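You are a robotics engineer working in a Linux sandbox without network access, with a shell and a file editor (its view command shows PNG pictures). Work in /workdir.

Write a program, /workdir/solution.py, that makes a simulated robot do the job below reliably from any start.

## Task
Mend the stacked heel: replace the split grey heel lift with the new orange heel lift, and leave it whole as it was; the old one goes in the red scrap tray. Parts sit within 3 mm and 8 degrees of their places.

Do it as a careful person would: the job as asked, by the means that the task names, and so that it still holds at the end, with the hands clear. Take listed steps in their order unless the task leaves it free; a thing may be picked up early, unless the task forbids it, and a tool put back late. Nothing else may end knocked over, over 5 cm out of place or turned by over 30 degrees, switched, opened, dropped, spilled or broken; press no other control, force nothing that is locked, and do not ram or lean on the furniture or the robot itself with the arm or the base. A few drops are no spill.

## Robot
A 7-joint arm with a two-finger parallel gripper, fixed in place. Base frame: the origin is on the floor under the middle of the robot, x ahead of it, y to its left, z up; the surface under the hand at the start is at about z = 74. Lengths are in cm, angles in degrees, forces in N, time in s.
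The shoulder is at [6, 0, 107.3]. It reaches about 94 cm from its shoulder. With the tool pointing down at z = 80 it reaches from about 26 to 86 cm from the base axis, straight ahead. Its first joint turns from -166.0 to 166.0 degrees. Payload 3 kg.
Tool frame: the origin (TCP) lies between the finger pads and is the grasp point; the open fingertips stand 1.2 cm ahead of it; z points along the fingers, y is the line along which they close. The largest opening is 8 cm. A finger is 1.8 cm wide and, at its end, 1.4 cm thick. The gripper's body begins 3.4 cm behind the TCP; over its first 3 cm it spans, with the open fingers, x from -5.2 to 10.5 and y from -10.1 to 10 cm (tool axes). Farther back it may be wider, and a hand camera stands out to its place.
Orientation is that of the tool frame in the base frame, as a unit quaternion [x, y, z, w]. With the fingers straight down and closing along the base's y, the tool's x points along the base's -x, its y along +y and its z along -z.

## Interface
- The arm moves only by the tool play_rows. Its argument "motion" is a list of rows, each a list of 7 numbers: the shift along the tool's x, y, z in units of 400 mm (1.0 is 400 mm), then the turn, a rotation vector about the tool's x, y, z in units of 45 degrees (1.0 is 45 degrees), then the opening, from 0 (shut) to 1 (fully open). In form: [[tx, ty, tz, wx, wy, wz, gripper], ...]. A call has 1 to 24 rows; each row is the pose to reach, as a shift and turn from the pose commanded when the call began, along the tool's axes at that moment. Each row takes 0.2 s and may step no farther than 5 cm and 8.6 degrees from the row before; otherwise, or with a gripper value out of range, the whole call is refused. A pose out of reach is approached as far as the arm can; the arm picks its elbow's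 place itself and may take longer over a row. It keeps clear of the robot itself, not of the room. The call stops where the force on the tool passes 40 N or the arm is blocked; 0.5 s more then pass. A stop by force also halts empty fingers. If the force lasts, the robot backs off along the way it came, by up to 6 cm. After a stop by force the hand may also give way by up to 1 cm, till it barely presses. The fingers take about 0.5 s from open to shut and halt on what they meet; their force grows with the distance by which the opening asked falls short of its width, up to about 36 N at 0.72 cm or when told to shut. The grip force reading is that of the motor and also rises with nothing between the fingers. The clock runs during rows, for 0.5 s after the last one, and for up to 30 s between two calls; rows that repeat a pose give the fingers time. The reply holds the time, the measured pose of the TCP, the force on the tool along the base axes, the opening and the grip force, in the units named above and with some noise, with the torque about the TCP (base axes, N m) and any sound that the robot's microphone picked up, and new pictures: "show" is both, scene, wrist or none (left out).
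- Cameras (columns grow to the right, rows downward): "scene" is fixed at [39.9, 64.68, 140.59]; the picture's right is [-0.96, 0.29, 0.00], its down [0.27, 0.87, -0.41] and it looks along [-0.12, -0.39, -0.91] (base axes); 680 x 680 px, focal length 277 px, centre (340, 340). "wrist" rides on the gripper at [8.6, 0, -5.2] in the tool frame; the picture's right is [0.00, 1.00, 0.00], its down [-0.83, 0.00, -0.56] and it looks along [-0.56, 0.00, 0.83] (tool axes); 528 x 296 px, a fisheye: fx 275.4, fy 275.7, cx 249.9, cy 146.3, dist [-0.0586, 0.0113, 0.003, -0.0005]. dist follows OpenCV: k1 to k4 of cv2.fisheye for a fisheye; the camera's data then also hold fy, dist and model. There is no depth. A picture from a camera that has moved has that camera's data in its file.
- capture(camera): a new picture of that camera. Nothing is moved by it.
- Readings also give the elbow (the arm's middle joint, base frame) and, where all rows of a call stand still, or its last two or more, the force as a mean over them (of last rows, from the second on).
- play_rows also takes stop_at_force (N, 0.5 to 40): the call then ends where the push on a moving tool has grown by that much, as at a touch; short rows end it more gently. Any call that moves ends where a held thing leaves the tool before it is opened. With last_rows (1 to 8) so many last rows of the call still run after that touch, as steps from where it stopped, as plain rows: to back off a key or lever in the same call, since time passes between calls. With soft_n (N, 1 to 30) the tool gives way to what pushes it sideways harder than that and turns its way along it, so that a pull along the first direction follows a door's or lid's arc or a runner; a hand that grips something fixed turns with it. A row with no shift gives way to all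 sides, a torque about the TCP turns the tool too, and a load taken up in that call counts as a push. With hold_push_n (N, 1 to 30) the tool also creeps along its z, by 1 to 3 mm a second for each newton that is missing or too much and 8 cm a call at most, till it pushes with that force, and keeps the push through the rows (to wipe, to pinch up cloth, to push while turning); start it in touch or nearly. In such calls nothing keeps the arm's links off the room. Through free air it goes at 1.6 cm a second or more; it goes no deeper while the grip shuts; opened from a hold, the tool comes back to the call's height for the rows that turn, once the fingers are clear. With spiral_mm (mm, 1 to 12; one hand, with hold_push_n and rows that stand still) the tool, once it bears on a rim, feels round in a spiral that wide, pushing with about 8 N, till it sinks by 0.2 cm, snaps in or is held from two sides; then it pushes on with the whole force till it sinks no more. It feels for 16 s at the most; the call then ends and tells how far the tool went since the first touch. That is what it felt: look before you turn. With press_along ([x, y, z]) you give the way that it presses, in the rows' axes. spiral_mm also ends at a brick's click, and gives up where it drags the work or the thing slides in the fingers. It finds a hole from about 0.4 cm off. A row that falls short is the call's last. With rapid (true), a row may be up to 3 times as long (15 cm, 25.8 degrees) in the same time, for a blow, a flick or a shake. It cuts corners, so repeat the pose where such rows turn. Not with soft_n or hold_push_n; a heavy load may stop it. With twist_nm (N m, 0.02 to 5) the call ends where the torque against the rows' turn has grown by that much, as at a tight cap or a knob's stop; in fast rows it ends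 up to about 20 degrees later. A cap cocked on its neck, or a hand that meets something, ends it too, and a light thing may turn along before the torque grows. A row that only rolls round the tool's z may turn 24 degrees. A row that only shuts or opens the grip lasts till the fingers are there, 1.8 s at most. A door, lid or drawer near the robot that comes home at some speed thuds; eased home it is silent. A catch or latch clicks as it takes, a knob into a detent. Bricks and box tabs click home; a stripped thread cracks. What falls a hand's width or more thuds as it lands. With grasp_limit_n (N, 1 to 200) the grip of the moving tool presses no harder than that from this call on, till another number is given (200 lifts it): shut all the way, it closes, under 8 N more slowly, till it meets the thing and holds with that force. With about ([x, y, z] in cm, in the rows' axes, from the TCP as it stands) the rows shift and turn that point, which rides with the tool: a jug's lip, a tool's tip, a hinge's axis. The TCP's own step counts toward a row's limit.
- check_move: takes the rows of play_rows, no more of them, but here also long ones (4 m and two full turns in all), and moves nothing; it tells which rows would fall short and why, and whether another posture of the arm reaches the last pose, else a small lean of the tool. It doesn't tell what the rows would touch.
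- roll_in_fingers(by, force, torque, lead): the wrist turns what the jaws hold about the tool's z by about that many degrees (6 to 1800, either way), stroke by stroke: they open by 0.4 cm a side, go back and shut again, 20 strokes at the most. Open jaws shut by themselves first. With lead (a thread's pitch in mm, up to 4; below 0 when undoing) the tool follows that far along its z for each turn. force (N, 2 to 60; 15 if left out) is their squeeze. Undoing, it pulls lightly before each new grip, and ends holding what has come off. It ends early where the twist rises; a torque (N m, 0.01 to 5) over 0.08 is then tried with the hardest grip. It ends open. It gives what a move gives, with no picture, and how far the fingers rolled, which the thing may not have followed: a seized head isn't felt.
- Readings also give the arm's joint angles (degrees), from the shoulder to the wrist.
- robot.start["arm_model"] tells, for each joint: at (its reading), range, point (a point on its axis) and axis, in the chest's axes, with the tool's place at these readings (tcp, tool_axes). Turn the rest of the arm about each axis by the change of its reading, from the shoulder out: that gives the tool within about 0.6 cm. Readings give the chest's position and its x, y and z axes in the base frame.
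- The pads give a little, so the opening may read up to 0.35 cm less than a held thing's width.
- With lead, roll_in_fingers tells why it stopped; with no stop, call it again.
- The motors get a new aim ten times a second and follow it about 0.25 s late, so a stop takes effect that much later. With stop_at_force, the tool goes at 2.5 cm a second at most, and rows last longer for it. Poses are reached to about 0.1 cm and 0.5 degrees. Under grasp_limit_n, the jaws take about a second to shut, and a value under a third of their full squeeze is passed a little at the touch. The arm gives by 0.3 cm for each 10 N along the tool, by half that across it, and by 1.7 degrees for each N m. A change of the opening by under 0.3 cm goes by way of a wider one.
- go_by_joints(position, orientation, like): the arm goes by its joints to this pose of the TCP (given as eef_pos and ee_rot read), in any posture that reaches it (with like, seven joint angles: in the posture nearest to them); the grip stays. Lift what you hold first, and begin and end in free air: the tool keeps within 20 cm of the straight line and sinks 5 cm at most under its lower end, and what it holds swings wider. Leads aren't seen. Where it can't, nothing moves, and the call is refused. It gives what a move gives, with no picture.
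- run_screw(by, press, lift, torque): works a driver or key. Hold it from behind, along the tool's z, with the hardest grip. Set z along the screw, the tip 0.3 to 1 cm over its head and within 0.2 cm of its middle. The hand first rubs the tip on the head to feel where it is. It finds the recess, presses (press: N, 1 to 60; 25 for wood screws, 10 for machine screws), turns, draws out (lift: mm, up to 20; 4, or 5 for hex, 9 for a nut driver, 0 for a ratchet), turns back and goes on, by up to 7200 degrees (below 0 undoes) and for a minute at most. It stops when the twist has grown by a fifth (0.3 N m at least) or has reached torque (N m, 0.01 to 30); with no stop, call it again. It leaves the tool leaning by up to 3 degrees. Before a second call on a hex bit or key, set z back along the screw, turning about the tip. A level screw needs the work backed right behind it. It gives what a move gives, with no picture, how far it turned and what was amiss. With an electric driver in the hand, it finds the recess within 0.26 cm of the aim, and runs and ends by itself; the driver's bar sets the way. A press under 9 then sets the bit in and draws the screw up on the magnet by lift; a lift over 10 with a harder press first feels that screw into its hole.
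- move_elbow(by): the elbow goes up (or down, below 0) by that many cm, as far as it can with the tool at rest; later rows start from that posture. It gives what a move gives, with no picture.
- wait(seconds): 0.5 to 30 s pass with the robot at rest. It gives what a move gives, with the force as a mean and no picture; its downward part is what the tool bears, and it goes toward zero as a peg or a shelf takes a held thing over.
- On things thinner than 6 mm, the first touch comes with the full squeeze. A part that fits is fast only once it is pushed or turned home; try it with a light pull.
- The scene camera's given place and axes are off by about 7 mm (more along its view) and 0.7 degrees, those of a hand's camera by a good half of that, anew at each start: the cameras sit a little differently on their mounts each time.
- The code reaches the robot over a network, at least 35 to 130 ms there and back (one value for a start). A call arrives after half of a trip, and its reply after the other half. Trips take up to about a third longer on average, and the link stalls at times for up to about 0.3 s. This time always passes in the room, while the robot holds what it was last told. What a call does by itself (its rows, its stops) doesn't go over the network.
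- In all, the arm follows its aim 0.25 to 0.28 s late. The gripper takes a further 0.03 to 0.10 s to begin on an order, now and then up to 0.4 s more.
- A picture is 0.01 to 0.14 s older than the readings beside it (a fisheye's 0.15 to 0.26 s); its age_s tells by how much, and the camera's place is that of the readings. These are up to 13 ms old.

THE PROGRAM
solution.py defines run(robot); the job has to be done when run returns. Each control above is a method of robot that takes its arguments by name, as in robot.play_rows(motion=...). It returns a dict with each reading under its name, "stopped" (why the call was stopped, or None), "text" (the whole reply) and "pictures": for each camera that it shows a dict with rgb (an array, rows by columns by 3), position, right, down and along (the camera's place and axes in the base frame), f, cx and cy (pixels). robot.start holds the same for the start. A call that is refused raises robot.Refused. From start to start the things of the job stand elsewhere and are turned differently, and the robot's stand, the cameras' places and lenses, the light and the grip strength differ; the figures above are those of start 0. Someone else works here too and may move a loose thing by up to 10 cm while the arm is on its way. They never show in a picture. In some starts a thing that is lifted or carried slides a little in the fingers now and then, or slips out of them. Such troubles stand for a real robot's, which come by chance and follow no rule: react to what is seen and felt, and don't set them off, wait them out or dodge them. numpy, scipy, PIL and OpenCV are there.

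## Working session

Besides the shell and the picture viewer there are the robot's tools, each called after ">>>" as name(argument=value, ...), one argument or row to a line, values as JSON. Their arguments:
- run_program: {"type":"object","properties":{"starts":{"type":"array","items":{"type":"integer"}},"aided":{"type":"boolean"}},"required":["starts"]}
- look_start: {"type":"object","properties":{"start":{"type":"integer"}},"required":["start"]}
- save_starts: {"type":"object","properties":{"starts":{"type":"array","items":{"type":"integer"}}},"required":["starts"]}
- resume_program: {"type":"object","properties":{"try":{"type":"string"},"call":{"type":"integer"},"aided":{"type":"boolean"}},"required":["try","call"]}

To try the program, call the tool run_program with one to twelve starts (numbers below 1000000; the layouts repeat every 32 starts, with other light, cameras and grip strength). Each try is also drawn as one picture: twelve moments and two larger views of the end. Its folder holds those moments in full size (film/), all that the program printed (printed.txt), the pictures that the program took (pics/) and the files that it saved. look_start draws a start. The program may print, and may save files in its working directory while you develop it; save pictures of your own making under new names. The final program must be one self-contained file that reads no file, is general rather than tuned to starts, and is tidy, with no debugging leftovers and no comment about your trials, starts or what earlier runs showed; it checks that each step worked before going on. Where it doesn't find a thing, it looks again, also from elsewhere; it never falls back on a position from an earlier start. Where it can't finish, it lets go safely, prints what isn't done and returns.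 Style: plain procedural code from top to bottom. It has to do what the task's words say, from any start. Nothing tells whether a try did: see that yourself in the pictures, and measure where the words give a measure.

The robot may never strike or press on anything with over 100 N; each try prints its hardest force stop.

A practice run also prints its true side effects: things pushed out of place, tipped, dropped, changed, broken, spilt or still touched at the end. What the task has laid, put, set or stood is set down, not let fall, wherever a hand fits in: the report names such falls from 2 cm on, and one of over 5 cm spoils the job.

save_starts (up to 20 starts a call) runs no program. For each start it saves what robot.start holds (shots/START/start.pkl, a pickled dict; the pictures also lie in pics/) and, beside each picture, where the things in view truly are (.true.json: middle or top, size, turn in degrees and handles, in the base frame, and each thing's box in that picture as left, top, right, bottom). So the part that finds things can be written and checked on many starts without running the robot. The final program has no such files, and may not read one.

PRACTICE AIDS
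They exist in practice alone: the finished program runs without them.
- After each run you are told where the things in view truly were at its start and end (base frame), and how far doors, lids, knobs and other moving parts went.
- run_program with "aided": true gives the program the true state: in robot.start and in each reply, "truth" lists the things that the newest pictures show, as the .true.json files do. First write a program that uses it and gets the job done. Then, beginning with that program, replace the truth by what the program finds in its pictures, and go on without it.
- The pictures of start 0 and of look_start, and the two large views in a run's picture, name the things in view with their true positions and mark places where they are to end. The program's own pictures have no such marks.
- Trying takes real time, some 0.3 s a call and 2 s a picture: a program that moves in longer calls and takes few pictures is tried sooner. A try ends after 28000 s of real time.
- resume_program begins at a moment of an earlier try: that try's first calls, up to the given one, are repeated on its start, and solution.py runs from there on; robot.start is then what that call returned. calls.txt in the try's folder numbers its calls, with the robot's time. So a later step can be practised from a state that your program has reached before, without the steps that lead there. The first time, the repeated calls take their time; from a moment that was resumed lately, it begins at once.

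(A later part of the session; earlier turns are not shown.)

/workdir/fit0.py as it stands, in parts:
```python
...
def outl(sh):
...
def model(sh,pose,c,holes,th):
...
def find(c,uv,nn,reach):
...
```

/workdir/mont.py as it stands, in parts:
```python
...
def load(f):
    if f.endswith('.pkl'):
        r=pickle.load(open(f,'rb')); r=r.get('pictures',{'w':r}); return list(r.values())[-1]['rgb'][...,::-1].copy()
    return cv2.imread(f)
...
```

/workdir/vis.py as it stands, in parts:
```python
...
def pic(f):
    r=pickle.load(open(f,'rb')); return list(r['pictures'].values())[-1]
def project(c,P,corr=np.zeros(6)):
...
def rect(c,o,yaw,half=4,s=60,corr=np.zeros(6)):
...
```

```bash
cd /workdir; cat > fit1.py <<'EOF'
from fit0 import *
import sys
np.set_printoptions(suppress=True,precision=3)
for d,yaw,rp,op,k0 in (('runs/005_start0/',45,[40.51,46.2],[58.14,39.84],[-.3,-.25,.3]),('runs/005_start13/',0,[76.3,24],[84.25,7],None)):
  V=[(pic(d+f'r{i}.pkl'),0) for i in range(11)]+[(pic(d+f'o{i}.pkl'),1) for i in range(11)]
  x0=np.r_[0,0,0,0,0,0,1.3,.28, -2.7,2.9,2.35,2.35,.96,.85, -3,2.9,2.725,2.725,.96,.7, *rp,88.8,yaw,*op,75.7,yaw,0,0]
  sig=np.r_[[1]*6,.1,.03,[.3,.3,.3,.5,.05,.2]*2,[.5,.5,.5,2]*2,1e-5,1e-5 ]
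  if len(sys.argv)>1: sig[-2:]=.02
  def mod(x,c,k):
    sh=np.r_[x[8+6*k:][:5],x[6:8]]; th=x[13+6*k]; p=x[20+4*k:][:4]+[0,0,th,0]
    P,T,ok=model(sh,p,c,k,th)
    if k==0:
        n=len(outl(sh)[0]); ok[:n]&=~ok[n:2*n]; C=c['position']-P[:n]; N=np.cross(T[:n],[0,0,1]); ok[:n]&=(C*N).sum(1)/np.linalg.norm(C,axis=1)<.02
    return P,T,ok
  def pr(c,P,x):
    return project(dict(c,f=c['f']*(1+x[-2]),fy=c['fy']*(1+x[-1])),P,x[:6])
  x=x0.copy()
  if k0 is None:
    pre=[];best=[]
    for c,k in V:
      P,T,ok=mod(x,c,k); im=cv2.GaussianBlur(np.sqrt(c['rgb'].astype(np.float32)),(0,0),1.5); G=np.sqrt((cv2.Sobel(im,-1,1,0)**2+cv2.Sobel(im,-1,0,1)**2).sum(2))/8
      pre.append((c,P[ok],np.minimum(G,.5)))
    for a_ in np.arange(-.7,.7,.1):
     for b_ in np.arange(-.7,.7,.1):
      for c_ in np.arange(-1,1,.2):
       k=np.array([a_,b_,c_,0,0,0]); sc=0
       for c,P,G in pre[::2]:
        uv=np.rint(project(c,P,k)).astype(int); sc+=G[uv[:,1].clip(0,295),uv[:,0].clip(0,527)].mean()
       best.append((sc,a_,b_,c_))
    k0=max(best)[1:]
  x[:3]=k0
  for reach in(4,4,4,3,3,3,2,2,2):
    obs=[]
    for c,k in V:
        P,T,ok=mod(x,c,k); uv=pr(c,P,x); t=pr(c,P+.01*T,x)-uv; t/=np.linalg.norm(t,axis=1)[:,None]; n=np.c_[t[:,1],-t[:,0]]
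        dd,g=find(c,uv,n,reach); ok=ok&(g>2)&(uv[:,1]<291)
        obs.append((uv+dd[:,None]*n,n,ok))
    def res(x,sp=False):
        o=[((pr(c,mod(x,c,k)[0],x)-q)*n).sum(1)[ok]/.4 for (c,k),(q,n,ok) in zip(V,obs)]
        return o if sp else np.r_[np.concatenate(o),(x-x0)/sig]
    r=res(x); J=np.array([(res(x+1e-4*e)-r)/1e-4 for e in np.eye(len(x))]).T; dx=0*x
    for it in range(15):
        w=1/(1+((r+J@dx)/(reach/1.5))**2); w[-len(x):]=1
        dx=-np.linalg.solve(J.T@(w[:,None]*J),J.T@(w*r))
    x=x+dx
  print(x[:8],x[8:14],x[14:20],x[20:24],x[24:],sep='\n'); print([round(float(np.median(abs(r))*.4),2) for r in res(x,True)])
EOF
python3 fit1.py; python3 fit1.py f
```

```text
[-0.442 -0.349  0.503 -0.146  0.462 -0.107  1.3    0.27 ]
[-2.669  2.846  2.348  2.357  0.957  0.853]
[-3.037  2.889  2.719  2.746  0.964  0.634]
[40.51  46.11  88.767 45.072]
[58.187 39.755 75.656 45.032 -0.     0.   ]
[0.31, 0.11, 0.28, 0.15, 0.1, 0.17, 0.07, 0.13, 0.18, 0.23, 0.17, 0.21, 0.11, 0.13, 0.09, 0.18, 0.18, 0.12, 0.14, 0.12, 0.16, 0.08]
[ 0.279 -0.001 -0.13  -0.202  0.206  0.29   1.3    0.282]
[-2.674  2.849  2.358  2.353  0.957  0.889]
[-3.031  2.893  2.712  2.709  0.967  0.636]
[76.229 23.892 88.685 -0.08 ]
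[84.205  6.906 75.604 -0.079 -0.     0.   ]
[0.25, 0.19, 0.12, 0.4, 0.17, 0.21, 0.23, 0.2, 0.15, 0.8, 0.13, 0.12, 0.58, 0.3, 0.11, 0.23, 0.13, 0.17, 0.1, 0.13, 0.27, 0.13]
[-0.439 -0.336  0.566 -0.134  0.451 -0.107  1.299  0.27 ]
[-2.667  2.845  2.346  2.349  0.958  0.848]
[-3.033  2.888  2.72   2.748  0.964  0.631]
[40.511 46.111 88.781 45.071]
[58.189 39.757 75.67  45.027 -0.005 -0.004]
[0.33, 0.08, 0.19, 0.2, 0.11, 0.14, 0.09, 0.09, 0.16, 0.22, 0.11, 0.2, 0.12, 0.14, 0.09, 0.16, 0.18, 0.1, 0.12, 0.13, 0.15, 0.1]
[ 0.279 -0.003 -0.168 -0.204  0.212  0.287  1.3    0.282]
[-2.678  2.852  2.363  2.357  0.956  0.879]
[-3.031  2.89   2.716  2.713  0.966  0.635]
[76.229 23.892 88.687 -0.045]
[84.205  6.907 75.603 -0.067  0.001  0.003]
[0.25, 0.2, 0.16, 0.45, 0.16, 0.16, 0.21, 0.23, 0.15, 0.83, 0.14, 0.12, 0.58, 0.25, 0.11, 0.23, 0.1, 0.16, 0.12, 0.14, 0.25, 0.13]
```

```bash
cd /workdir; python3 -c "
from vis import *
import re
np.set_printoptions(suppress=True,precision=2)
views = [(0,0,12,0,0),(4,0,10,0,0),(0,7,6,0,0),(0,-7,6,0,0),(0,0,3,0,0),(-3,0,6,0,0),(0,0,3,60,0),(0,0,3,-60,0),(0,0,4,0,-20)]
for s,c0,yaw in ((0,[40.6,46.3,89.3],45),(13,[76.4,24,89.3],0)):
  L=open(f'runs/005_start{s}/printed.txt').read().split('\n')
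  u = np.array([np.cos(np.radians(yaw)), np.sin(np.radians(yaw)), 0]); v = np.array([-u[1], u[0], 0])
  for i,(a,b,h,y,l) in enumerate(views):
    e=np.array(re.search(r'\[(.*)\]',L[i]).group(1).split(),float); p=c0+a*u+b*v+[0,0,h]+e
    c=pic(f'runs/005_start{s}/r{i}.pkl'); A=np.array([c['right'],c['down'],c['along']])
    print(s,i,y,l,A@(c['position']-p))
for i in range(12):
    s=pickle.load(open(f'shots/{i}/start.pkl','rb')); c=s['pictures']['wrist']; print(i,c['position']-s['eef_pos'],c['along'],c['f'],c['cx'],c['cy'],c['dist'],c['rgb'].shape,np.array(s['arm_model']['tcp'])+s['chest position']-s['eef_pos'])
"
```

```text
0 0 0 0 [-0.06 -4.35 -9.15]
0 1 0 0 [-0.05 -4.33 -9.16]
0 2 0 0 [-0.05 -4.35 -9.13]
0 3 0 0 [-0.06 -4.33 -9.14]
0 4 0 0 [-0.05 -4.35 -9.16]
0 5 0 0 [-0.07 -4.38 -9.13]
0 6 60 0 [ 0.05 -4.33 -9.11]
0 7 -60 0 [-0.07 -4.27 -9.1 ]
0 8 0 -20 [-0.05 -4.33 -9.16]
13 0 0 0 [-0.07 -4.35 -9.13]
13 1 0 0 [-0.09 -4.36 -9.09]
13 2 0 0 [-0.07 -4.37 -9.15]
13 3 0 0 [-0.06 -4.39 -9.1 ]
13 4 0 0 [-0.09 -4.34 -9.12]
13 5 0 0 [-0.1  -4.36 -9.09]
13 6 60 0 [ 0.06 -4.38 -9.14]
13 7 -60 0 [-0.11 -4.25 -9.07]
13 8 0 -20 [-0.09 -4.37 -9.15]
0 [-8.66 -0.12  5.1 ] [ 0.56 -0.   -0.83] 275.4 249.9 146.3 [-0.06  0.01  0.   -0.  ] (296, 528, 3) [ 0.02 -0.02  0.  ]
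1 [-8.63 -0.14  5.09] [ 0.56 -0.   -0.83] 275.4 249.9 146.3 [-0.06  0.01  0.   -0.  ] (296, 528, 3) [ 0.05 -0.02 -0.01]
2 [-8.55 -0.02  5.12] [ 0.56 -0.   -0.83] 275.4 249.9 146.3 [-0.06  0.01  0.   -0.  ] (296, 528, 3) [0.01 0.   0.03]
3 [-8.53 -0.01  5.13] [ 0.56  0.   -0.83] 275.4 249.9 146.3 [-0.06  0.01  0.   -0.  ] (296, 528, 3) [ 0.01  0.   -0.01]
4 [-8.76  0.03  5.08] [ 0.56  0.   -0.83] 275.4 249.9 146.3 [-0.06  0.01  0.   -0.  ] (296, 528, 3) [-0.03  0.01 -0.01]
5 [-8.59 -0.07  5.14] [ 0.56  0.   -0.83] 275.4 249.9 146.3 [-0.06  0.01  0.   -0.  ] (296, 528, 3) [ 0.    0.   -0.02]
6 [-8.69  0.09  5.13] [ 0.56 -0.   -0.83] 275.4 249.9 146.3 [-0.06  0.01  0.   -0.  ] (296, 528, 3) [0.03 0.02 0.  ]
7 [-8.69  0.1   5.13] [ 0.56 -0.   -0.83] 275.4 249.9 146.3 [-0.06  0.01  0.   -0.  ] (296, 528, 3) [ 0.01  0.02 -0.01]
8 [-8.67 -0.08  5.15] [ 0.56  0.   -0.83] 275.4 249.9 146.3 [-0.06  0.01  0.   -0.  ] (296, 528, 3) [-0.02 -0.01  0.03]
9 [-8.54 -0.07  5.1 ] [ 0.56 -0.   -0.83] 275.4 249.9 146.3 [-0.06  0.01  0.   -0.  ] (296, 528, 3) [ 0.01 -0.01 -0.  ]
10 [-8.64 -0.15  5.1 ] [ 0.56  0.   -0.83] 275.4 249.9 146.3 [-0.06  0.01  0.   -0.  ] (296, 528, 3) [ 0.   -0.03  0.01]
11 [-8.71 -0.04  5.13] [ 0.56 -0.   -0.83] 275.4 249.9 146.3 [-0.06  0.01  0.   -0.  ] (296, 528, 3) [-0.01  0.   -0.01]
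```

```bash
cd /workdir; grep -o '"name": "red scrap tray[^}]*' shots/23/pics/*.true.json | head -1; cat > solution.py <<'EOF'
import numpy as np, cv2, pickle
from scipy.spatial.transform import Rotation as Rot
S = {'held': None, 'last': {}}
Z = np.array([0, 0, 1.])
def down(yaw, lean=0.0):
    return Rot.from_euler('z', yaw, degrees=True) * Rot.from_euler('y', 180 + lean, degrees=True)
def note(r):
    S['r'] = r; S['p'] = np.array(r['eef_pos'], float); S['R'] = Rot.from_quat(r['ee_rot'])
    for t in r.get('truth', []): S['T'][t['name']] = t
    if 'heard' in r['text']: print('   ', r['time_s'], [l for l in r['text'].split('\n') if 'heard' in l])
    if r['stopped'] and 'as much as was asked' not in r['stopped']: print('   STOP', r['time_s'], r['stopped'])
    for n, t in S['T'].items():
        c = np.array(t.get('centre', t.get('top')))
        if n != S['held'] and n in S['last'] and np.linalg.norm(c - S['last'][n]) > .3: print('   MOVED', r['time_s'], n, S['last'][n], c, t['yaw'], t.get('tilt'))
        S['last'][n] = c
    if S['held']:
        t = S['T'][S['held']]; o = S['R'].inv().apply(t['centre'] - S['p'])
        if S.get('o') is None or np.linalg.norm(o - S['o']) > .17 or abs(t['tilt'] - S['tilt']) > 1:
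            if S.get('o') is not None: print('   SLID', r['time_s'], S['held'], S['o'].round(2), o.round(2), 'tilt', t['tilt'], 'yaw', t['yaw'], 'w', r['width'], 'at', S['p'], t['centre'])
            S['o'] = o; S['tilt'] = t['tilt']
    return r
def move(p, R=None, g=None, step=3.0, hold=0, **kw):
    p = np.array(p, float); R = S['aim'] if R is None else R; S['aim'] = R
    g = S['g'] if g is None else g; S['g'] = g
    while True:
        d = S['R'].inv().apply(p - S['p']); w = (S['R'].inv() * R).as_rotvec(degrees=True)
        n = max(1, int(np.ceil(np.linalg.norm(d) / step)), int(np.ceil(np.linalg.norm(w) / 7.5))); m = min(n, 24 - hold)
        rows = [[*(d * k / n / 40), *(w * k / n / 45), g] for k in range(1, m + 1)]; rows += [rows[-1]] * hold
        r = note(S['robot'].play_rows(motion=[[float(x) for x in q] for q in rows], **kw))
        if r['stopped'] or m == n: return r
def grip(g, **kw):
    S['g'] = g; return note(S['robot'].play_rows(motion=[[0] * 6 + [g]] * 2, **kw))
def settle(p, R=None):
    for _ in range(4):
        move(p, R)
        if np.linalg.norm(p - S['p']) < .08: break
def show(tag):
    r = S['r']; print(tag, r['time_s'], r['eef_pos'], 'F', r['contact_force'], 'w', r['width'], 'stop' if r['stopped'] else '')
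def pick(n, R, u):
    t = S['T'][n]; c = np.array(t['centre']); g = np.r_[c[:2], t['foot_top_z'][0] + 1.32] + .5 * u
    move(np.r_[g[:2], 94], R, 0.9); move(g + 2 * Z, show='wrist')
    t = S['T'][n]; c = np.array(t['centre']); g = np.r_[c[:2], t['foot_top_z'][0] + 1.32] + .5 * u
    settle(g + .8 * Z); settle(g); grip(0, grasp_limit_n=200); S['held'] = n; S['o'] = None; note(S['r'])
    q = S['p'].copy()
    if q[2] > 85: move(np.r_[q[:2], 91.2], step=.5)
    move(np.r_[q[:2], 93])
    return S['r']['width'] > 4
def drop():
    S['held'] = None; grip(min(1, (S['r']['width'] + 1.) / 8)); move(np.r_[S['p'][:2], 94])
def lost():
    if S['r']['width'] < 4 or S['o'][2] > 2:
        note(S['robot'].capture(camera='scene') | {k: x for k, x in S['r'].items() if k not in ('truth', 'pictures')}); S['robot'].capture(camera='wrist'); note(S['robot'].wait(seconds=2)); print('LOST', S['held'], S['T'][S['held']]); return True
def run(robot):
    S.update(robot=robot, T={}, g=1.); note(robot.start); T = S['T']
    top = T['rubber top piece']; yaw = top['yaw']; R = down(yaw)
    u = np.array([np.cos(np.radians(yaw)), np.sin(np.radians(yaw)), 0]); v = np.array([-u[1], u[0], 0])
    c = np.array(top['centre']) - .1 * u
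    move(np.r_[S['p'][:2], 106], R); move(c + 14 * Z - 4 * u, show='wrist')
    for k, n in enumerate(['rubber top piece', 'cream heel lift', 'brown heel lift', 'split grey heel lift']):
        pick(n, R, u)
        if lost(): return
        q = c - 1 * u - (15.5 + 7.5 * k) * v; R2 = R
        if k == 3: q = np.array(T['scrap']['top']); R2 = down(T['scrap']['yaw'] % 180 - 180)
        move(np.r_[q[:2], 93], R2)
        if lost(): return
        move(np.r_[q[:2], 79], show='wrist')
        if lost(): return
        move(np.r_[q[:2], 75], step=.3, stop_at_force=4); show('set ' + n); drop()
    for n, foot, off in (('new orange heel lift', 86.7, -.05), ('brown heel lift', 87.4, 0), ('cream heel lift', 88.1, .05), ('rubber top piece', 88.8, .1)):
        pick(n, R, u)
        if lost(): return
        move(np.r_[c[:2], 93], show='wrist')
        if lost(): return
        o = R.apply(S['o']); th = .45 if 'rubber' in n else .35
        g = np.r_[(c + off * u)[:2], foot + th] - o
        settle(g + (89.6 - foot) * Z)
        if lost(): return
        move(g - .3 * Z, step=.25, stop_at_force=5); show('put ' + n); print('     left', (S['p'] - g).round(2))
        if 'rubber' in n:
            for f in range(5):
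                move(S['p'] - .2 * Z, hold=2); show('  press')
        drop()
    move(c + 5 * Z, show='wrist'); move(c + 15 * Z)
EOF
```

```text
shots/23/pics/000_scene.true.json:"name": "red scrap tray", "centre": [53.2, 46.1, 76.3], "size": [10.0, 12.0, 2.8], "yaw": -45.0, "tilt": 0, "foot_top_z": [74.9, 77.7], "box": [245, 371, 294, 408]
```

>>> run_program(
  starts=[0,1,13],
  aided=true,
)

```text
start 0: the program ran to its end; ended at 20 s after 17 calls; force stops 0; side effects: none; picture: runs/006_start0/film.png
truly, at the start (base frame, cm): beige heel lift middle [40.4, 46.1, 86.3], turned 45.0 degrees; new orange heel lift middle [58.1, 39.8, 76.0], turned 45.0 degrees; brown heel lift middle [40.5, 46.2, 87.7], turned 45.0 degrees; cream heel lift middle [40.5, 46.2, 88.4], turned 45.0 degrees; rubber top piece middle [40.6, 46.3, 89.3], turned 45.0 degrees; split grey heel lift middle [40.4, 46.1, 87.0], turned 45.0 degrees; scrap top [67.3, 32.0, 75.3], turned -45.0 degrees; heeling stand middle [46.8, 52.5, 82.1], turned 45.0 degrees; heel board middle [46.8, 52.5, 74.8], turned -45.0 degrees
truly, at the end (base frame, cm): beige heel lift middle [40.4, 46.1, 86.3], turned 45.0 degrees; new orange heel lift middle [58.1, 39.8, 76.0], turned 45.0 degrees; brown heel lift middle [40.5, 46.2, 87.7], turned 45.0 degrees; cream heel lift middle [40.5, 46.2, 88.4], turned 45.0 degrees; rubber top piece middle [50.3, 34.0, 75.3], turned 46.0 degrees; split grey heel lift middle [40.4, 46.1, 87.0], turned 45.0 degrees; scrap top [67.3, 32.0, 75.3], turned -45.0 degrees; red scrap tray middle [67.3, 32.0, 76.3], turned -45.0 degrees; heeling stand middle [46.8, 52.5, 82.1], turned 45.0 degrees; heel board middle [46.8, 52.5, 74.8], turned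 -45.0 degrees; heel leaflet middle [67.4, 69.8, 87.3], turned -44.0 degrees
    12.7 ['heard: pop']
    17.2 ['heard: thud']
   STOP 17.2 stopped in row 5: the held thing left the tool; the commanded pose is now the measured one
   SLID 17.2 rubber top piece [ 0.47 -0.01  0.8 ] [ 0.55 -0.03  3.75] tilt 0 yaw 46.0 w 0.0 at [50.66 34.41 79.05] [50.3, 34.0, 75.3]
    17.2 ['heard: thud']
   STOP 17.2 stopped in row 5: the held thing left the tool; the commanded pose is now the measured one
LOST rubber top piece {'name': 'rubber top piece', 'centre': [50.3, 34.0, 75.3], 'size': [5.6, 4.7, 0.9], 'yaw': 46.0, 'tilt': 0, 'foot_top_z': [74.9, 75.8]}

start 1: the program ran to its end; ended at 40 s after 30 calls; force stops 0; side effects: none; picture: runs/006_start1/film.png
truly, at the start (base frame, cm): beige heel lift middle [33.3, 60.2, 86.3], turned 45.0 degrees; new orange heel lift middle [51.1, 53.9, 76.0], turned 45.0 degrees; brown heel lift middle [33.4, 60.3, 87.7], turned 45.0 degrees; cream heel lift middle [33.5, 60.4, 88.4], turned 45.0 degrees; rubber top piece middle [33.5, 60.4, 89.3], turned 45.0 degrees; split grey heel lift middle [33.4, 60.3, 87.0], turned 45.0 degrees; scrap top [60.2, 46.1, 75.3], turned -45.0 degrees
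truly, at the end (base frame, cm): beige heel lift middle [33.3, 60.2, 86.3], turned 45.0 degrees; new orange heel lift middle [51.1, 53.9, 76.0], turned 45.0 degrees; brown heel lift middle [33.4, 60.3, 87.7], turned 45.0 degrees; cream heel lift middle [48.8, 41.8, 75.2], turned 43.0 degrees; rubber top piece middle [43.1, 48.1, 75.3], turned 45.0 degrees; split grey heel lift middle [33.4, 60.3, 87.0], turned 45.0 degrees; scrap top [60.2, 46.1, 75.3], turned -45.0 degrees; red scrap tray middle [60.2, 46.1, 76.3], turned -45.0 degrees; heeling stand middle [39.7, 66.6, 82.1], turned 45.0 degrees; heel board middle [39.7, 66.6, 74.8], turned -45.0 degrees; heel leaflet middle [65.6, 81.4, 87.3], turned -47.0 degrees
    13.3 ['heard: pop']
   SLID 17.9 rubber top piece [ 0.48 -0.    0.79] [ 0.84 -0.01  0.78] tilt 3 yaw 45.0 w 4.6 at [43.58 48.8  78.88] [43.0, 48.2, 78.1]
set rubber top piece 20.7 [43.63, 48.68, 76.33] F [-1.3, 0.3, 1.4] w 4.6 stop
    36.9 ['heard: thud']
   SLID 36.9 cream heel lift [ 0.59 -0.04  1.05] [ 1.18 -1.17 17.7 ] tilt 0 yaw 43.0 w 4.79 at [48.94 43.44 92.9 ] [48.8, 41.8, 75.2]
    36.9 ['heard: thud']
LOST cream heel lift {'name': 'cream heel lift', 'centre': [48.8, 41.8, 75.2], 'size': [5.7, 5.0, 0.7], 'yaw': 43.0, 'tilt': 0, 'foot_top_z': [74.9, 75.6]}

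start 13: the program ran to its end; ended at 139 s after 98 calls; force stops 1, the hardest at 45 N; side effects: none; picture: runs/006_start13/film.png
truly, at the start (base frame, cm): beige heel lift middle [76.2, 24.0, 86.3], turned 0.0 degrees; new orange heel lift middle [84.2, 7.0, 76.0], turned 0.0 degrees; brown heel lift middle [76.3, 24.0, 87.7], turned 0.0 degrees; cream heel lift middle [76.4, 24.0, 88.4], turned 0.0 degrees; rubber top piece middle [76.4, 24.0, 89.3], turned 0.0 degrees; split grey heel lift middle [76.2, 24.0, 87.0], turned 0.0 degrees; scrap top [85.2, -5.0, 75.3], turned -90.0 degrees; yellow right-foot shoe last middle [39.0, -59.8, 107.4], turned 99.0 degrees
truly, at the end (base frame, cm): beige heel lift middle [76.2, 24.1, 86.3], turned 0.0 degrees; new orange heel lift middle [76.2, 24.0, 87.0], turned -1.0 degrees; brown heel lift middle [74.8, -5.2, 75.2], turned 1.0 degrees; cream heel lift middle [74.8, 0.5, 75.2], turned 1.0 degrees; rubber top piece middle [75.1, 8.4, 75.3], turned 0.0 degrees; split grey heel lift middle [85.2, -3.6, 75.6], turned -90.0 degrees; scrap top [85.2, -5.0, 75.3], turned -90.0 degrees; red scrap tray middle [85.2, -5.0, 76.3], turned -90.0 degrees; heeling stand middle [85.2, 24.0, 82.1], turned 0.0 degrees; heel board middle [85.2, 24.0, 74.8], turned -90.0 degrees
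    18.2 ['heard: pop']
set rubber top piece 26.7 [75.47, 8.42, 76.12] F [0.3, -0.7, -0.1] w 4.65 stop
set cream heel lift 48.4 [75.24, 1.06, 76.26] F [-0.9, -0.2, 0.5] w 4.84 stop
set brown heel lift 71.0 [75.19, -6.39, 76.18] F [1.1, -0.8, 1.1] w 5.15 stop
   MOVED 72.3 brown heel lift [74.6 -6.4 75.3] [74.7 -6.  75.2] 1.0 0
   SLID 92.9 split grey heel lift [0.46 0.06 0.9 ] [ 0.99 -0.05  0.95] tilt 0 yaw -90.0 w 5.3 at [85.25 -4.79 92.75] [85.2, -3.8, 91.8]
   SLID 97.2 split grey heel lift [ 0.99 -0.05  0.95] [1.59 0.01 1.07] tilt 2 yaw -90.0 w 5.31 at [85.19 -5.19 76.87] [85.2, -3.6, 75.8]
set split grey heel lift 97.2 [85.19, -5.19, 76.87] F [0.1, 0.5, 0.2] w 5.31 stop
put new orange heel lift 121.7 [76.69, 24.05, 90.11] F [0.1, -0.3, -1.0] w 5.37 stop
     left [ 0.01 -0.01  2.16]
   MOVED 122.8 new orange heel lift [76.3 24.1 89.2] [76.2 24.  87. ] -1.0 0
   STOP 134.1 stopped in row 1: the force on the tool passed its limit at 45 N (the readings are from after the stop); the commanded pose is now the measured one
   MOVED 134.1 brown heel lift [74.7 -6.  75.2] [74.9 -5.3 75.2] 1.0 0
   MOVED 134.1 cream heel lift [74.8  1.  75.2] [74.8  0.5 75.2] 1.0 0
   STOP 134.1 stopped in row 1: the force on the tool passed its limit at 45 N (the readings are from after the stop); the commanded pose is now the measured one
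   SLID 135.9 brown heel lift [0.5  0.79 1.65] [ 0.68  1.07 17.89] tilt 0 yaw 1.0 w 0.0 at [75.41 -6.16 93.1 ] [74.8, -5.2, 75.2]
LOST brown heel lift {'name': 'brown heel lift', 'centre': [74.8, -5.2, 75.2], 'size': [5.8, 5.2, 0.7], 'yaw': 1.0, 'tilt': 0, 'foot_top_z': [74.9, 75.6]}
```

```bash
cd /workdir; python3 - <<'EOF'
s=open('solution.py').read()
s=s.replace("S = {'held'","_f = open('log.txt', 'w', buffering=1)\nimport builtins\ndef print(*a): builtins.print(*a, file=_f)\nS = {'held'")
i=s.index("def pick(")
s=s[:i]+'''def pick(n):
    for _ in range(2):
        t = S['T'][n]; c = np.array(t['centre']); a = np.radians(t['yaw']); u = np.array([np.cos(a), np.sin(a), 0])
        g = np.r_[c[:2], t['foot_top_z'][0] + 1.28] + .6 * u
        if _ == 0:
            move(np.r_[S['p'][:2], 94]); move(np.r_[g[:2], 94], down(t['yaw']), (t['size'][1] + 1.4) / 8); move(g + 3 * Z, show='wrist')
    settle(g + .8 * Z); move(g, step=.3, stop_at_force=5); settle(g); grip(0, grasp_limit_n=25); S['held'] = n; S['o'] = None; note(S['r'])
    q = S['p'].copy(); print('picked', n, S['r']['time_s'], S['o'].round(2), S['r']['gripper_force'])
    if q[2] > 85: move(np.r_[q[:2], 91.2], step=.5)
def drop():
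    S['held'] = None; grip(min(1, (S['r']['width'] + 1.) / 8)); move(S['p'] + 3 * Z, step=1)
class Lost(Exception): pass
def check():
    if S['r']['width'] < 4 or S['o'][2] > 2:
        n = S['held']; S['held'] = None; print('LOST', n, S['r']['time_s'], S['p'], S['r']['width']); grip(1); move(np.r_[S['p'][:2], 100], show='both'); print('     ', S['T'][n]); raise Lost
def carry(p, R=None, **kw):
    move(p, R, step=1.5, **kw); check()
def run(robot):
    S.update(robot=robot, T={}, g=1.); note(robot.start); T = S['T']
    top = T['rubber top piece']; yaw = top['yaw']; R = down(yaw)
    u = np.array([np.cos(np.radians(yaw)), np.sin(np.radians(yaw)), 0]); v = np.array([-u[1], u[0], 0])
    c = np.array(top['centre']) - .1 * u
    move(np.r_[S['p'][:2], 106], R); move(c + 14 * Z - 4 * u, show='wrist')
    for k, n in enumerate(['rubber top piece', 'cream heel lift', 'brown heel lift', 'split grey heel lift']):
      for attempt in range(3):
       try:
        pick(n); check(); carry(np.r_[S['p'][:2], 92])
        q = c - 1.2 * u - (15 + 8.5 * k) * v; R2 = R
        if k == 3: q = np.array(T['scrap']['top']); R2 = down(T['scrap']['yaw'] % 180 - 180)
        carry(np.r_[q[:2], 92], R2); carry(np.r_[q[:2], 79], show='wrist')
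        move(np.r_[q[:2], 75], step=.3, stop_at_force=4); show('set ' + n); drop(); break
       except Lost:
        if T[n]['tilt'] > 5: return
        if k < 3 and T[n]['centre'][2] < 78: break
    for n, foot, off in (('new orange heel lift', 86.7, -.05), ('brown heel lift', 87.4, 0), ('cream heel lift', 88.1, .05), ('rubber top piece', 88.8, .1)):
      for attempt in range(3):
       try:
        pick(n); check(); carry(np.r_[S['p'][:2], 92])
        carry(np.r_[c[:2], 92], R, show='wrist')
        o = R.apply(S['o']); th = .45 if 'rubber' in n else .35
        g = np.r_[(c + off * u)[:2], foot + th] - o
        settle(g + (89.6 - foot) * Z); check()
        move(g - .3 * Z, step=.25, stop_at_force=6, soft_n=2); show('put ' + n); print('     left', (S['p'] - g).round(2), (S['R'] * R.inv()).as_rotvec(degrees=True).round(1))
        if 'rubber' in n:
            for f in range(1, 5):
                move(S['p'] - .2 * f * Z, hold=2); show('  press')
        drop(); break
       except Lost:
        if T[n]['tilt'] > 5: return
    move(c + 5 * Z, show='wrist'); move(c + 15 * Z)
'''
s=s.replace("if r['stopped'] and","if r['stopped'] and r is not S.get('seen') and").replace("if 'heard' in r['text']","if r is not S.get('seen') and 'heard' in r['text']").replace("    for n, t in S['T'].items():","    S['seen'] = r\n    for n, t in S['T'].items():")
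open('solution.py','w').write(s)
EOF
```

```text
(no output)
```

>>> run_program(
  starts=[0,1,2,3,4],
  aided=true,
)

```text
start 0: the program ran to its end; ended at 214 s after 149 calls; force stops 0; side effects: none; picture: runs/007_start0/film.png
truly, at the start (base frame, cm): beige heel lift middle [40.4, 46.1, 86.3], turned 45.0 degrees; new orange heel lift middle [58.1, 39.8, 76.0], turned 45.0 degrees; brown heel lift middle [40.5, 46.2, 87.7], turned 45.0 degrees; cream heel lift middle [40.5, 46.2, 88.4], turned 45.0 degrees; rubber top piece middle [40.6, 46.3, 89.3], turned 45.0 degrees; split grey heel lift middle [40.4, 46.1, 87.0], turned 45.0 degrees; scrap top [67.3, 32.0, 75.3], turned -45.0 degrees; heeling stand middle [46.8, 52.5, 82.1], turned 45.0 degrees; heel board middle [46.8, 52.5, 74.8], turned -45.0 degrees
truly, at the end (base frame, cm): beige heel lift middle [40.4, 46.2, 86.3], turned 45.0 degrees; new orange heel lift middle [40.5, 46.2, 87.0], turned 45.0 degrees; brown heel lift middle [40.6, 46.2, 87.7], turned 45.0 degrees; cream heel lift middle [40.7, 46.3, 88.4], turned 45.0 degrees; rubber top piece middle [40.6, 46.3, 89.2], turned 45.0 degrees; split grey heel lift middle [66.5, 32.6, 75.6], turned -45.0 degrees; scrap top [67.3, 32.0, 75.3], turned -45.0 degrees; heeling stand middle [46.8, 52.5, 82.1], turned 45.0 degrees; heel board middle [46.8, 52.5, 74.8], turned -45.0 degrees; heel leaflet middle [67.4, 69.8, 87.3], turned -44.0 degrees; red scrap tray middle [67.3, 32.0, 76.3], turned -45.0 degrees

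start 1: the program ran to its end; ended at 243 s after 156 calls; force stops 4, the hardest at 48 N; side effects: none; picture: runs/007_start1/film.png
truly, at the start (base frame, cm): beige heel lift middle [33.3, 60.2, 86.3], turned 45.0 degrees; new orange heel lift middle [51.1, 53.9, 76.0], turned 45.0 degrees; brown heel lift middle [33.4, 60.3, 87.7], turned 45.0 degrees; cream heel lift middle [33.5, 60.4, 88.4], turned 45.0 degrees; rubber top piece middle [33.5, 60.4, 89.3], turned 45.0 degrees; split grey heel lift middle [33.4, 60.3, 87.0], turned 45.0 degrees; scrap top [60.2, 46.1, 75.3], turned -45.0 degrees
truly, at the end (base frame, cm): beige heel lift middle [33.4, 60.3, 86.3], turned 45.0 degrees; new orange heel lift middle [33.4, 60.4, 87.0], turned 45.0 degrees; brown heel lift middle [33.5, 60.4, 87.7], turned 45.0 degrees; cream heel lift middle [42.4, 52.6, 75.2], turned 54.0 degrees; rubber top piece middle [33.5, 60.4, 89.3], turned 43.0 degrees; split grey heel lift middle [59.6, 46.9, 75.6], turned -46.0 degrees; scrap top [60.3, 46.2, 75.3], turned -45.0 degrees; heeling stand middle [39.7, 66.7, 82.1], turned 45.0 degrees; heel board middle [39.7, 66.6, 74.8], turned -45.0 degrees; red scrap tray middle [60.3, 46.2, 76.3], turned -45.0 degrees; heel leaflet middle [65.6, 81.4, 87.3], turned -47.0 degrees

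start 2: the program ran to its end; ended at 239 s after 162 calls; force stops 1, the hardest at 40 N; side effects: none; picture: runs/007_start2/film.png
truly, at the start (base frame, cm): beige heel lift middle [36.9, 56.7, 86.3], turned 45.0 degrees; new orange heel lift middle [54.6, 50.4, 76.0], turned 45.0 degrees; brown heel lift middle [36.9, 56.8, 87.7], turned 45.0 degrees; cream heel lift middle [37.0, 56.8, 88.4], turned 45.0 degrees; rubber top piece middle [37.0, 56.9, 89.3], turned 45.0 degrees; split grey heel lift middle [36.9, 56.7, 87.0], turned 45.0 degrees; scrap top [63.8, 42.6, 75.3], turned -45.0 degrees
truly, at the end (base frame, cm): beige heel lift middle [36.9, 56.7, 86.3], turned 45.0 degrees; new orange heel lift middle [36.9, 56.8, 87.0], turned 44.0 degrees; brown heel lift middle [37.0, 56.9, 87.7], turned 45.0 degrees; cream heel lift middle [37.0, 56.9, 88.4], turned 46.0 degrees; rubber top piece middle [37.0, 56.9, 89.4], turned 45.0 degrees; split grey heel lift middle [63.2, 43.0, 75.6], turned -45.0 degrees; scrap top [63.7, 42.6, 75.3], turned -45.0 degrees; heeling stand middle [43.3, 63.1, 82.1], turned 45.0 degrees; heel board middle [43.3, 63.1, 74.8], turned -45.0 degrees; red scrap tray middle [63.7, 42.6, 76.3], turned -45.0 degrees; heel leaflet middle [63.5, 81.6, 87.3], turned -49.0 degrees

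start 3: the program ran to its end; ended at 213 s after 144 calls; force stops 1, the hardest at 42 N; side effects: none; picture: runs/007_start3/film.png
truly, at the start (base frame, cm): beige heel lift middle [40.4, 46.1, 86.3], turned 45.0 degrees; new orange heel lift middle [58.1, 39.8, 76.0], turned 45.0 degrees; brown heel lift middle [40.5, 46.2, 87.7], turned 45.0 degrees; cream heel lift middle [40.5, 46.2, 88.4], turned 45.0 degrees; rubber top piece middle [40.6, 46.2, 89.3], turned 45.0 degrees; split grey heel lift middle [40.5, 46.1, 87.0], turned 45.0 degrees; scrap top [67.3, 32.0, 75.3], turned -45.0 degrees; heeling stand middle [46.8, 52.5, 82.1], turned 45.0 degrees
truly, at the end (base frame, cm): beige heel lift middle [40.5, 46.1, 86.3], turned 45.0 degrees; new orange heel lift middle [40.5, 46.1, 87.0], turned 45.0 degrees; brown heel lift middle [40.6, 46.2, 87.7], turned 44.0 degrees; cream heel lift middle [40.6, 46.2, 88.4], turned 44.0 degrees; rubber top piece middle [40.6, 46.2, 89.3], turned 44.0 degrees; split grey heel lift middle [67.0, 32.5, 75.6], turned -45.0 degrees; scrap top [67.4, 32.0, 75.3], turned -45.0 degrees; heeling stand middle [46.8, 52.5, 82.1], turned 45.0 degrees; heel board middle [46.8, 52.5, 74.8], turned -45.0 degrees; red scrap tray middle [67.4, 32.0, 76.3], turned -45.0 degrees; heel leaflet middle [72.3, 67.5, 87.3], turned -47.0 degrees

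start 4: the program ran to its end; ended at 212 s after 134 calls; force stops 0; side effects: none; picture: runs/007_start4/film.png
truly, at the start (base frame, cm): beige heel lift middle [44.0, 56.7, 86.3], turned 45.0 degrees; new orange heel lift middle [61.7, 50.4, 76.0], turned 45.0 degrees; brown heel lift middle [44.0, 56.8, 87.7], turned 45.0 degrees; cream heel lift middle [44.1, 56.8, 88.4], turned 45.0 degrees; rubber top piece middle [44.1, 56.9, 89.3], turned 45.0 degrees; split grey heel lift middle [44.0, 56.7, 87.0], turned 45.0 degrees; scrap top [70.9, 42.6, 75.3], turned -45.0 degrees
truly, at the end (base frame, cm): beige heel lift middle [43.9, 56.8, 86.3], turned 45.0 degrees; new orange heel lift middle [44.0, 56.8, 87.0], turned 45.0 degrees; brown heel lift middle [44.1, 56.8, 87.7], turned 45.0 degrees; cream heel lift middle [44.1, 56.9, 88.4], turned 45.0 degrees; rubber top piece middle [44.1, 56.8, 89.4], turned 45.0 degrees; split grey heel lift middle [70.5, 43.0, 75.6], turned -45.0 degrees; scrap top [70.9, 42.6, 75.3], turned -45.0 degrees; heeling stand middle [50.3, 63.1, 82.1], turned 45.0 degrees; heel board middle [50.4, 63.1, 74.8], turned -45.0 degrees; red scrap tray middle [70.9, 42.6, 76.3], turned -45.0 degrees; heel leaflet middle [64.3, 89.0, 87.3], turned -47.0 degrees
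```

```bash
cd /workdir; for d in runs/007*; do echo == $d; grep -v '^set\|^picked' $d/log.txt | sed 's/ heel lift//;s/ top piece//'| cut -c1-170; done; grep picked runs/007_start2/log.txt
```

```text
== runs/007_start0
    13.9 ['heard: pop']
   SLID 97.8 split grey [ 0.55 -0.01  0.98] [0.91 0.   0.98] tilt 1 yaw -45.0 w 5.35 at [67.34 32.05 92.07] [66.7, 32.7, 91.1]
put new orange 127.6 [40.83, 46.6, 87.93] F [-0.2, 1.1, 0.5] w 5.37 stop
     left [-0.08 -0.03 -0.03] [ 0.1  0.4 -0.1]
put brown 153.6 [40.99, 46.66, 88.69] F [0.4, 0.0, 0.4] w 5.1 stop
     left [0.01 0.03 0.05] [-0.1 -0.   0. ]
put cream 179.1 [40.99, 46.76, 89.43] F [0.6, 0.8, 0.4] w 4.85 stop
     left [-0.02  0.02 -0.06] [-0.   0.1  0. ]
    203.5 ['heard: snap']
put rubber 203.5 [41.0, 46.71, 90.07] F [-0.1, -1.1, -0.6] w 4.65 stop
     left [-0.04 -0.03  0.07] [-0.2 -0.3  0.2]
  press 204.6 [41.01, 46.71, 90.06] F [-1.9, -4.7, 1.9] w 4.65 
  press 205.8 [41.0, 46.71, 90.06] F [-0.7, -4.3, 12.1] w 4.65 
  press 207.0 [41.01, 46.71, 90.02] F [-3.5, -8.0, 23.4] w 4.65 
  press 208.2 [41.04, 46.74, 89.97] F [-5.5, -10.7, 38.0] w 4.64 
    210.3 ['heard: pop']
== runs/007_start1
    16.8 ['heard: pop']
   SLID 99.1 split grey [ 0.61 -0.08  0.86] [0.98 0.   0.93] tilt 0 yaw -45.0 w 5.33 at [60.29 46.   92.13] [59.6, 46.7, 91.2]
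put new orange 131.4 [33.86, 60.81, 88.02] F [0.4, -0.1, 0.6] w 5.35 stop
     left [ 0.03  0.04 -0.03] [-0.1 -0.1  0.1]
put brown 160.5 [33.84, 60.76, 88.63] F [-0.3, -0.3, 0.2] w 5.09 stop
     left [0.   0.01 0.03] [-0.1 -0.1  0. ]
   SLID 180.3 cream [0.6  0.01 0.99] [ 1.16 -0.03  1.  ] tilt 2 yaw 45.0 w 4.85 at [33.7  60.84 90.91] [32.9, 60.0, 89.9]
put cream 184.3 [33.95, 60.75, 90.64] F [0.4, 0.0, -0.3] w 4.85 stop
     left [ 0.05 -0.03  1.2 ] [ 0.2 -0.2  0.2]
    185.6 ['heard: thud']
   MOVED 185.6 cream [33.1 59.9 89.6] [41.6 52.9 75.8] 44.0 168
   STOP 192.3 stopped in row 1: the force on the tool passed its limit at 40 N (the readings are from after the stop); the commanded pose is now the measured one
   STOP 197.9 stopped in row 1: the force on the tool passed its limit at 48 N (the readings are from after the stop); the commanded pose is now the measured one
   STOP 199.9 stopped in row 1: the force on the tool passed its limit at 47 N (the readings are from after the stop); the commanded pose is now the measured one
   MOVED 202.8 cream [41.4 53.7 75.7] [42.6 52.5 75.2] 45.0 180
   MOVED 202.8 rubber [43.  48.6 76. ] [44.1 47.4 75.3] 42.0 0
LOST rubber 202.8 [43.54 49.24 77.3 ] 0.02
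      {'name': 'rubber', 'centre': [44.1, 47.4, 75.3], 'size': [5.6, 4.7, 0.9], 'yaw': 42.0, 'tilt': 0, 'foot_top_z': [74.9, 75.8]}
   STOP 219.5 stopped in row 1: the force on the tool passed its limit at 46 N (the readings are from after the stop); the commanded pose is now the measured one
    232.4 ['heard: snap']
put rubber 232.4 [34.08, 60.96, 90.71] F [0.0, 0.1, -0.9] w 4.61 stop
     left [-0.01  0.02  0.06] [ 0.3  0.1 -0.1]
  press 233.7 [34.08, 60.97, 90.71] F [0.2, -1.2, 3.4] w 4.61 
  press 234.9 [34.07, 60.97, 90.7] F [-2.3, -3.8, 10.6] w 4.61 
  press 236.2 [34.1, 61.0, 90.61] F [-1.0, -5.5, 19.7] w 4.57 
  press 237.4 [34.09, 61.02, 90.56] F [-5.0, -10.6, 34.1] w 4.61 
== runs/007_start2
    17.1 ['heard: pop']
   SLID 48.5 cream [ 0.53 -0.    0.87] [1.15 0.01 0.99] tilt 1 yaw 45.0 w 4.85 at [52.62 39.4  91.99] [51.8, 38.6, 91.0]
   SLID 77.4 brown [ 0.57 -0.02  0.96] [1.19 0.03 0.97] tilt 1 yaw 45.0 w 5.09 at [58.46 33.22 78.87] [57.6, 32.4, 77.9]
put new orange 134.9 [37.37, 57.2, 88.02] F [0.3, 0.9, -0.1] w 5.39 stop
     left [ 0.05 -0.01 -0.06] [ 0.2  0.2 -0.2]
   STOP 149.0 stopped in row 1: the force on the tool passed its limit at 40 N (the readings are from after the stop); the commanded pose is now the measured one
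put brown 162.1 [37.38, 57.3, 88.66] F [0.1, -0.4, 4.4] w 5.11 
     left [ 0.02 -0.05 -0.02] [ 0.  -0.1  0. ]
   STOP 177.7 stopped in row 8: the held thing left the tool; the commanded pose is now the measured one
   SLID 177.7 cream [0.52 0.03 0.85] [ 1.16 -0.22  9.37] tilt 0 yaw 41.0 w 0.29 at [52.33 39.1  84.58] [51.7, 38.2, 75.2]
LOST cream 177.7 [52.33 39.1  84.58] 0.29
      {'name': 'cream', 'centre': [51.7, 38.2, 75.2], 'size': [5.7, 5.0, 0.7], 'yaw': 41.0, 'tilt': 0, 'foot_top_z': [74.9, 75.6]}
put cream 203.6 [37.4, 57.32, 89.32] F [0.2, 0.2, 1.0] w 4.88 stop
     left [-0.03  0.01  0.04] [-0.1  0.1  0. ]
   SLID 223.6 rubber [ 0.59 -0.02  0.76] [0.69 0.03 0.81] tilt 5 yaw 45.0 w 4.64 at [37.31 57.47 90.71] [36.8, 57.0, 89.9]
    227.8 ['heard: snap']
   SLID 227.8 rubber [0.69 0.03 0.81] [0.73 0.07 0.77] tilt 1 yaw 45.0 w 4.65 at [37.56 57.36 90.08] [37.0, 56.9, 89.3]
put rubber 227.8 [37.56, 57.36, 90.08] F [2.8, 0.5, -0.6] w 4.65 stop
     left [0.15 0.03 0.07] [ 0.5 -0.4 -0.3]
  press 229.0 [37.56, 57.37, 90.07] F [1.2, -4.2, 1.6] w 4.62 
  press 230.3 [37.56, 57.37, 90.07] F [1.6, -2.1, 9.7] w 4.62 
  press 231.5 [37.55, 57.37, 90.06] F [-0.1, -5.8, 19.2] w 4.62 
  press 232.7 [37.54, 57.4, 89.98] F [-3.5, -10.5, 32.5] w 4.62 
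    234.7 ['heard: pop']
== runs/007_start3
    17.1 ['heard: pop']
put new orange 130.9 [40.92, 46.59, 87.93] F [0.0, 0.0, 0.6] w 5.35 stop
     left [-0.03  0.05 -0.08] [-0.3 -0.1  0. ]
put brown 158.8 [40.99, 46.62, 88.63] F [-0.4, -1.4, 3.4] w 5.15 
     left [ 0.03  0.03 -0.07] [ 0.3 -0.1 -0.1]
put cream 181.9 [40.96, 46.64, 89.36] F [0.0, 1.1, 0.0] w 4.9 stop
     left [ 0.01  0.03 -0.04] [-0.1 -0.  -0.1]
    203.2 ['heard: snap']
put rubber 203.2 [41.05, 46.63, 90.07] F [-0.7, 0.9, 1.2] w 4.65 stop
     left [ 0.07  0.05 -0.02] [ 0.1 -0.2 -0.3]
  press 204.4 [41.05, 46.64, 90.07] F [-1.7, -2.0, 5.6] w 4.65 
  press 205.5 [41.06, 46.64, 90.07] F [-2.5, -4.0, 11.9] w 4.65 
  press 206.7 [41.07, 46.65, 90.05] F [-4.7, -6.4, 24.5] w 4.67 
   STOP 207.7 stopped in row 3: the force on the tool passed its limit at 42 N (the readings are from after the stop); the commanded pose is now the measured one
   SLID 207.7 rubber [0.54 0.   0.84] [ 0.66 -0.03  0.71] tilt 0 yaw 44.0 w 4.64 at [41.14 46.69 90.01] [40.7, 46.2, 89.3]
  press 207.7 [41.14, 46.69, 90.01] F [-0.6, -1.4, 1.3] w 4.64 stop
== runs/007_start4
    15.6 ['heard: pop']
   SLID 69.9 brown [0.55 0.01 0.94] [0.95 0.04 0.92] tilt 1 yaw 45.0 w 5.12 at [65.9  33.45 92.02] [65.2, 32.8, 91.1]
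put new orange 128.1 [44.43, 57.17, 87.96] F [0.5, 0.3, 0.9] w 5.38 stop
     left [ 0.02 -0.01 -0.04] [ 0.2 -0.2  0. ]
   SLID 150.9 brown [0.59 0.02 0.92] [1.18 0.01 0.97] tilt 1 yaw 45.0 w 5.09 at [44.04 57.02 92.08] [43.2, 56.2, 91.1]
put brown 154.5 [44.86, 57.64, 88.67] F [-0.6, -0.4, 4.0] w 5.09 
     left [-0.01 -0.01 -0.05] [-0.  0.  0.]
put cream 178.4 [44.51, 57.38, 89.32] F [0.6, 0.0, 0.8] w 4.89 stop
     left [-0.    0.05  0.04] [-0.1 -0.   0. ]
    200.5 ['heard: snap']
put rubber 200.5 [44.58, 57.32, 90.07] F [0.3, -1.4, -0.4] w 4.64 stop
     left [ 0.02 -0.06  0.07] [-0.3  0.  -0.1]
  press 201.7 [44.58, 57.31, 90.07] F [-0.8, -2.3, 4.6] w 4.64 
  press 202.9 [44.59, 57.32, 90.07] F [-2.5, -3.7, 8.3] w 4.64 
  press 204.2 [44.59, 57.33, 90.06] F [-4.0, -7.5, 18.2] w 4.64 
  press 205.5 [44.63, 57.35, 89.99] F [-5.5, -9.5, 30.3] w 4.64 
    207.8 ['heard: pop']
picked rubber top piece 15.8 [0.61 0.03 0.82] 23.6
picked cream heel lift 42.2 [ 0.53 -0.    0.87] 23.4
picked brown heel lift 67.3 [ 0.57 -0.02  0.96] 23.5
picked split grey heel lift 95.2 [0.62 0.01 1.  ] 23.1
picked new orange heel lift 124.9 [0.6  0.01 1.03] 22.9
picked brown heel lift 149.0 [ 0.67 -0.06  0.93] 0.2
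picked cream heel lift 175.6 [0.52 0.03 0.85] 23.7
picked cream heel lift 191.9 [0.64 0.02 0.83] 23.4
picked rubber top piece 217.3 [ 0.59 -0.02  0.76] 25.4
```

```bash
cd /workdir; ls runs/007_start1/pics | grep png | tail -8 | tr '\n' ' '; python3 -c "
from vis import *
import glob
k=np.array([-0.442,-0.349,0.503,-0.146,0.462,-0.107]); c=pic('runs/005_start0/over.pkl'); u=np.array([1,1,0])/2**.5
o=np.array([40.51,46.11,0])+8*u
ims=[]
for z in (86,76.0,74.9):
    im=rect(c,o+[0,0,z],45,half=16,s=16,corr=k) if 0 else None
    s=16; g=np.arange(-10,24,1/s); h=np.arange(-12,12,1/s); P=np.array([40.51,46.11,z])+g[:,None,None]*u+h[None,:,None]*np.array([-u[1],u[0],0])
    m=project(c,P,k).astype(np.float32); im=cv2.remap(c['rgb'],m[...,0],m[...,1],cv2.INTER_CUBIC)[...,::-1].copy(); im=(255*(im/255.)**0.7).astype(np.uint8)
    im[::32,::4]=255; im[::4,::32]=255; im[160,:]=(0,255,0); im[:,192]=(0,255,0); ims.append(im)
top=np.hstack(ims)
f=sorted(glob.glob('runs/007_start1/pics/*wrist.png'))
b=np.hstack([cv2.resize(cv2.imread(x),(576,323)) for x in (f[-4],f[-3])])
cv2.imwrite('v/a.png',np.vstack([top,b]))
"
```

```text
127_wrist.png 134_wrist.png 145_wrist.png 158_scene.png 158_wrist.png 161_wrist.png 172_wrist.png 185_wrist.png 
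```

View /workdir/v/a.png

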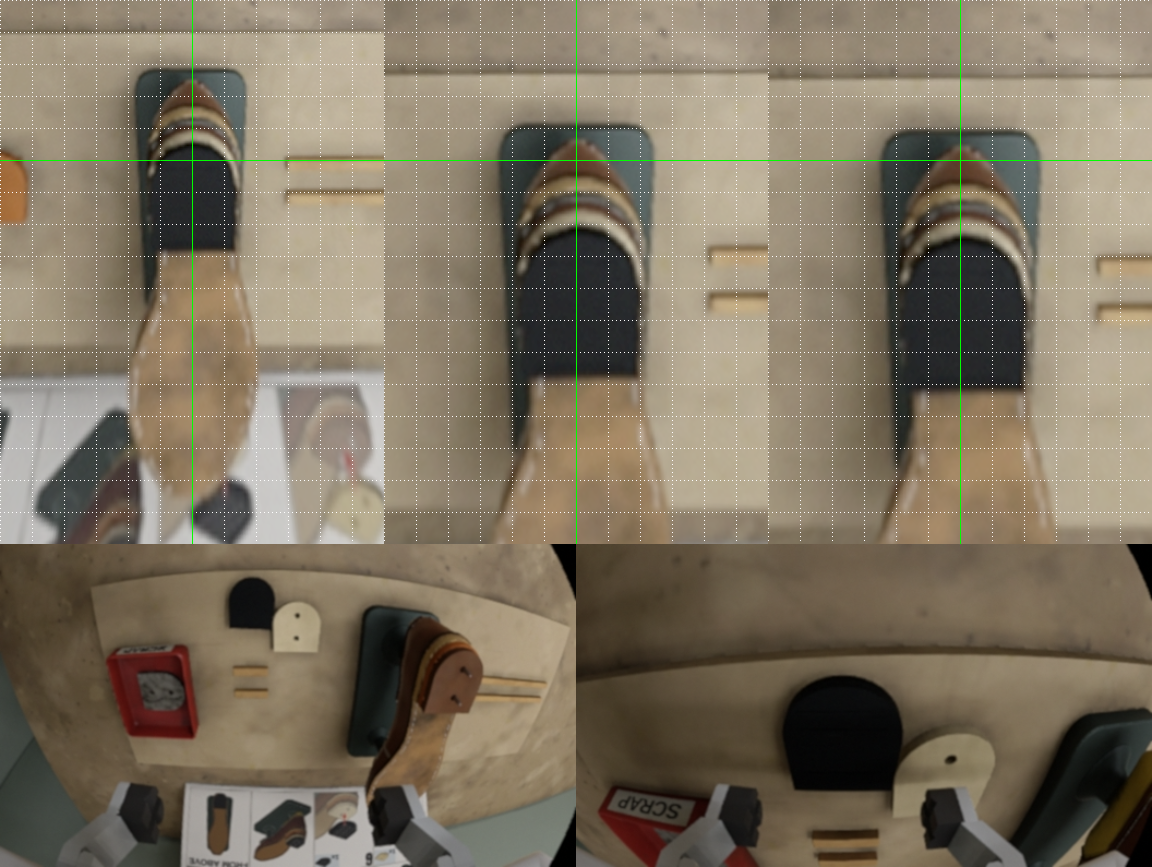

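```bash
cd /workdir; cp solution.py aided1.py; python3 - <<'EOF'
s=open('aided1.py').read()
i=s.index("def run(")
s=s[:i]+'''def run(robot):
    S.update(robot=robot, T={}, g=1.); note(robot.start)
    move([42.4, 52.6, 100], down(54), 1.); move([44, 51, 84], down(54), hold=2); r = robot.capture(camera='wrist'); pickle.dump(r, open('a.pkl', 'wb'))
    move([45, 52, 79], hold=2); r = robot.capture(camera='wrist'); pickle.dump(r, open('b.pkl', 'wb'))
'''
open('solution.py','w').write(s)
EOF
```

```text
(no output)
```

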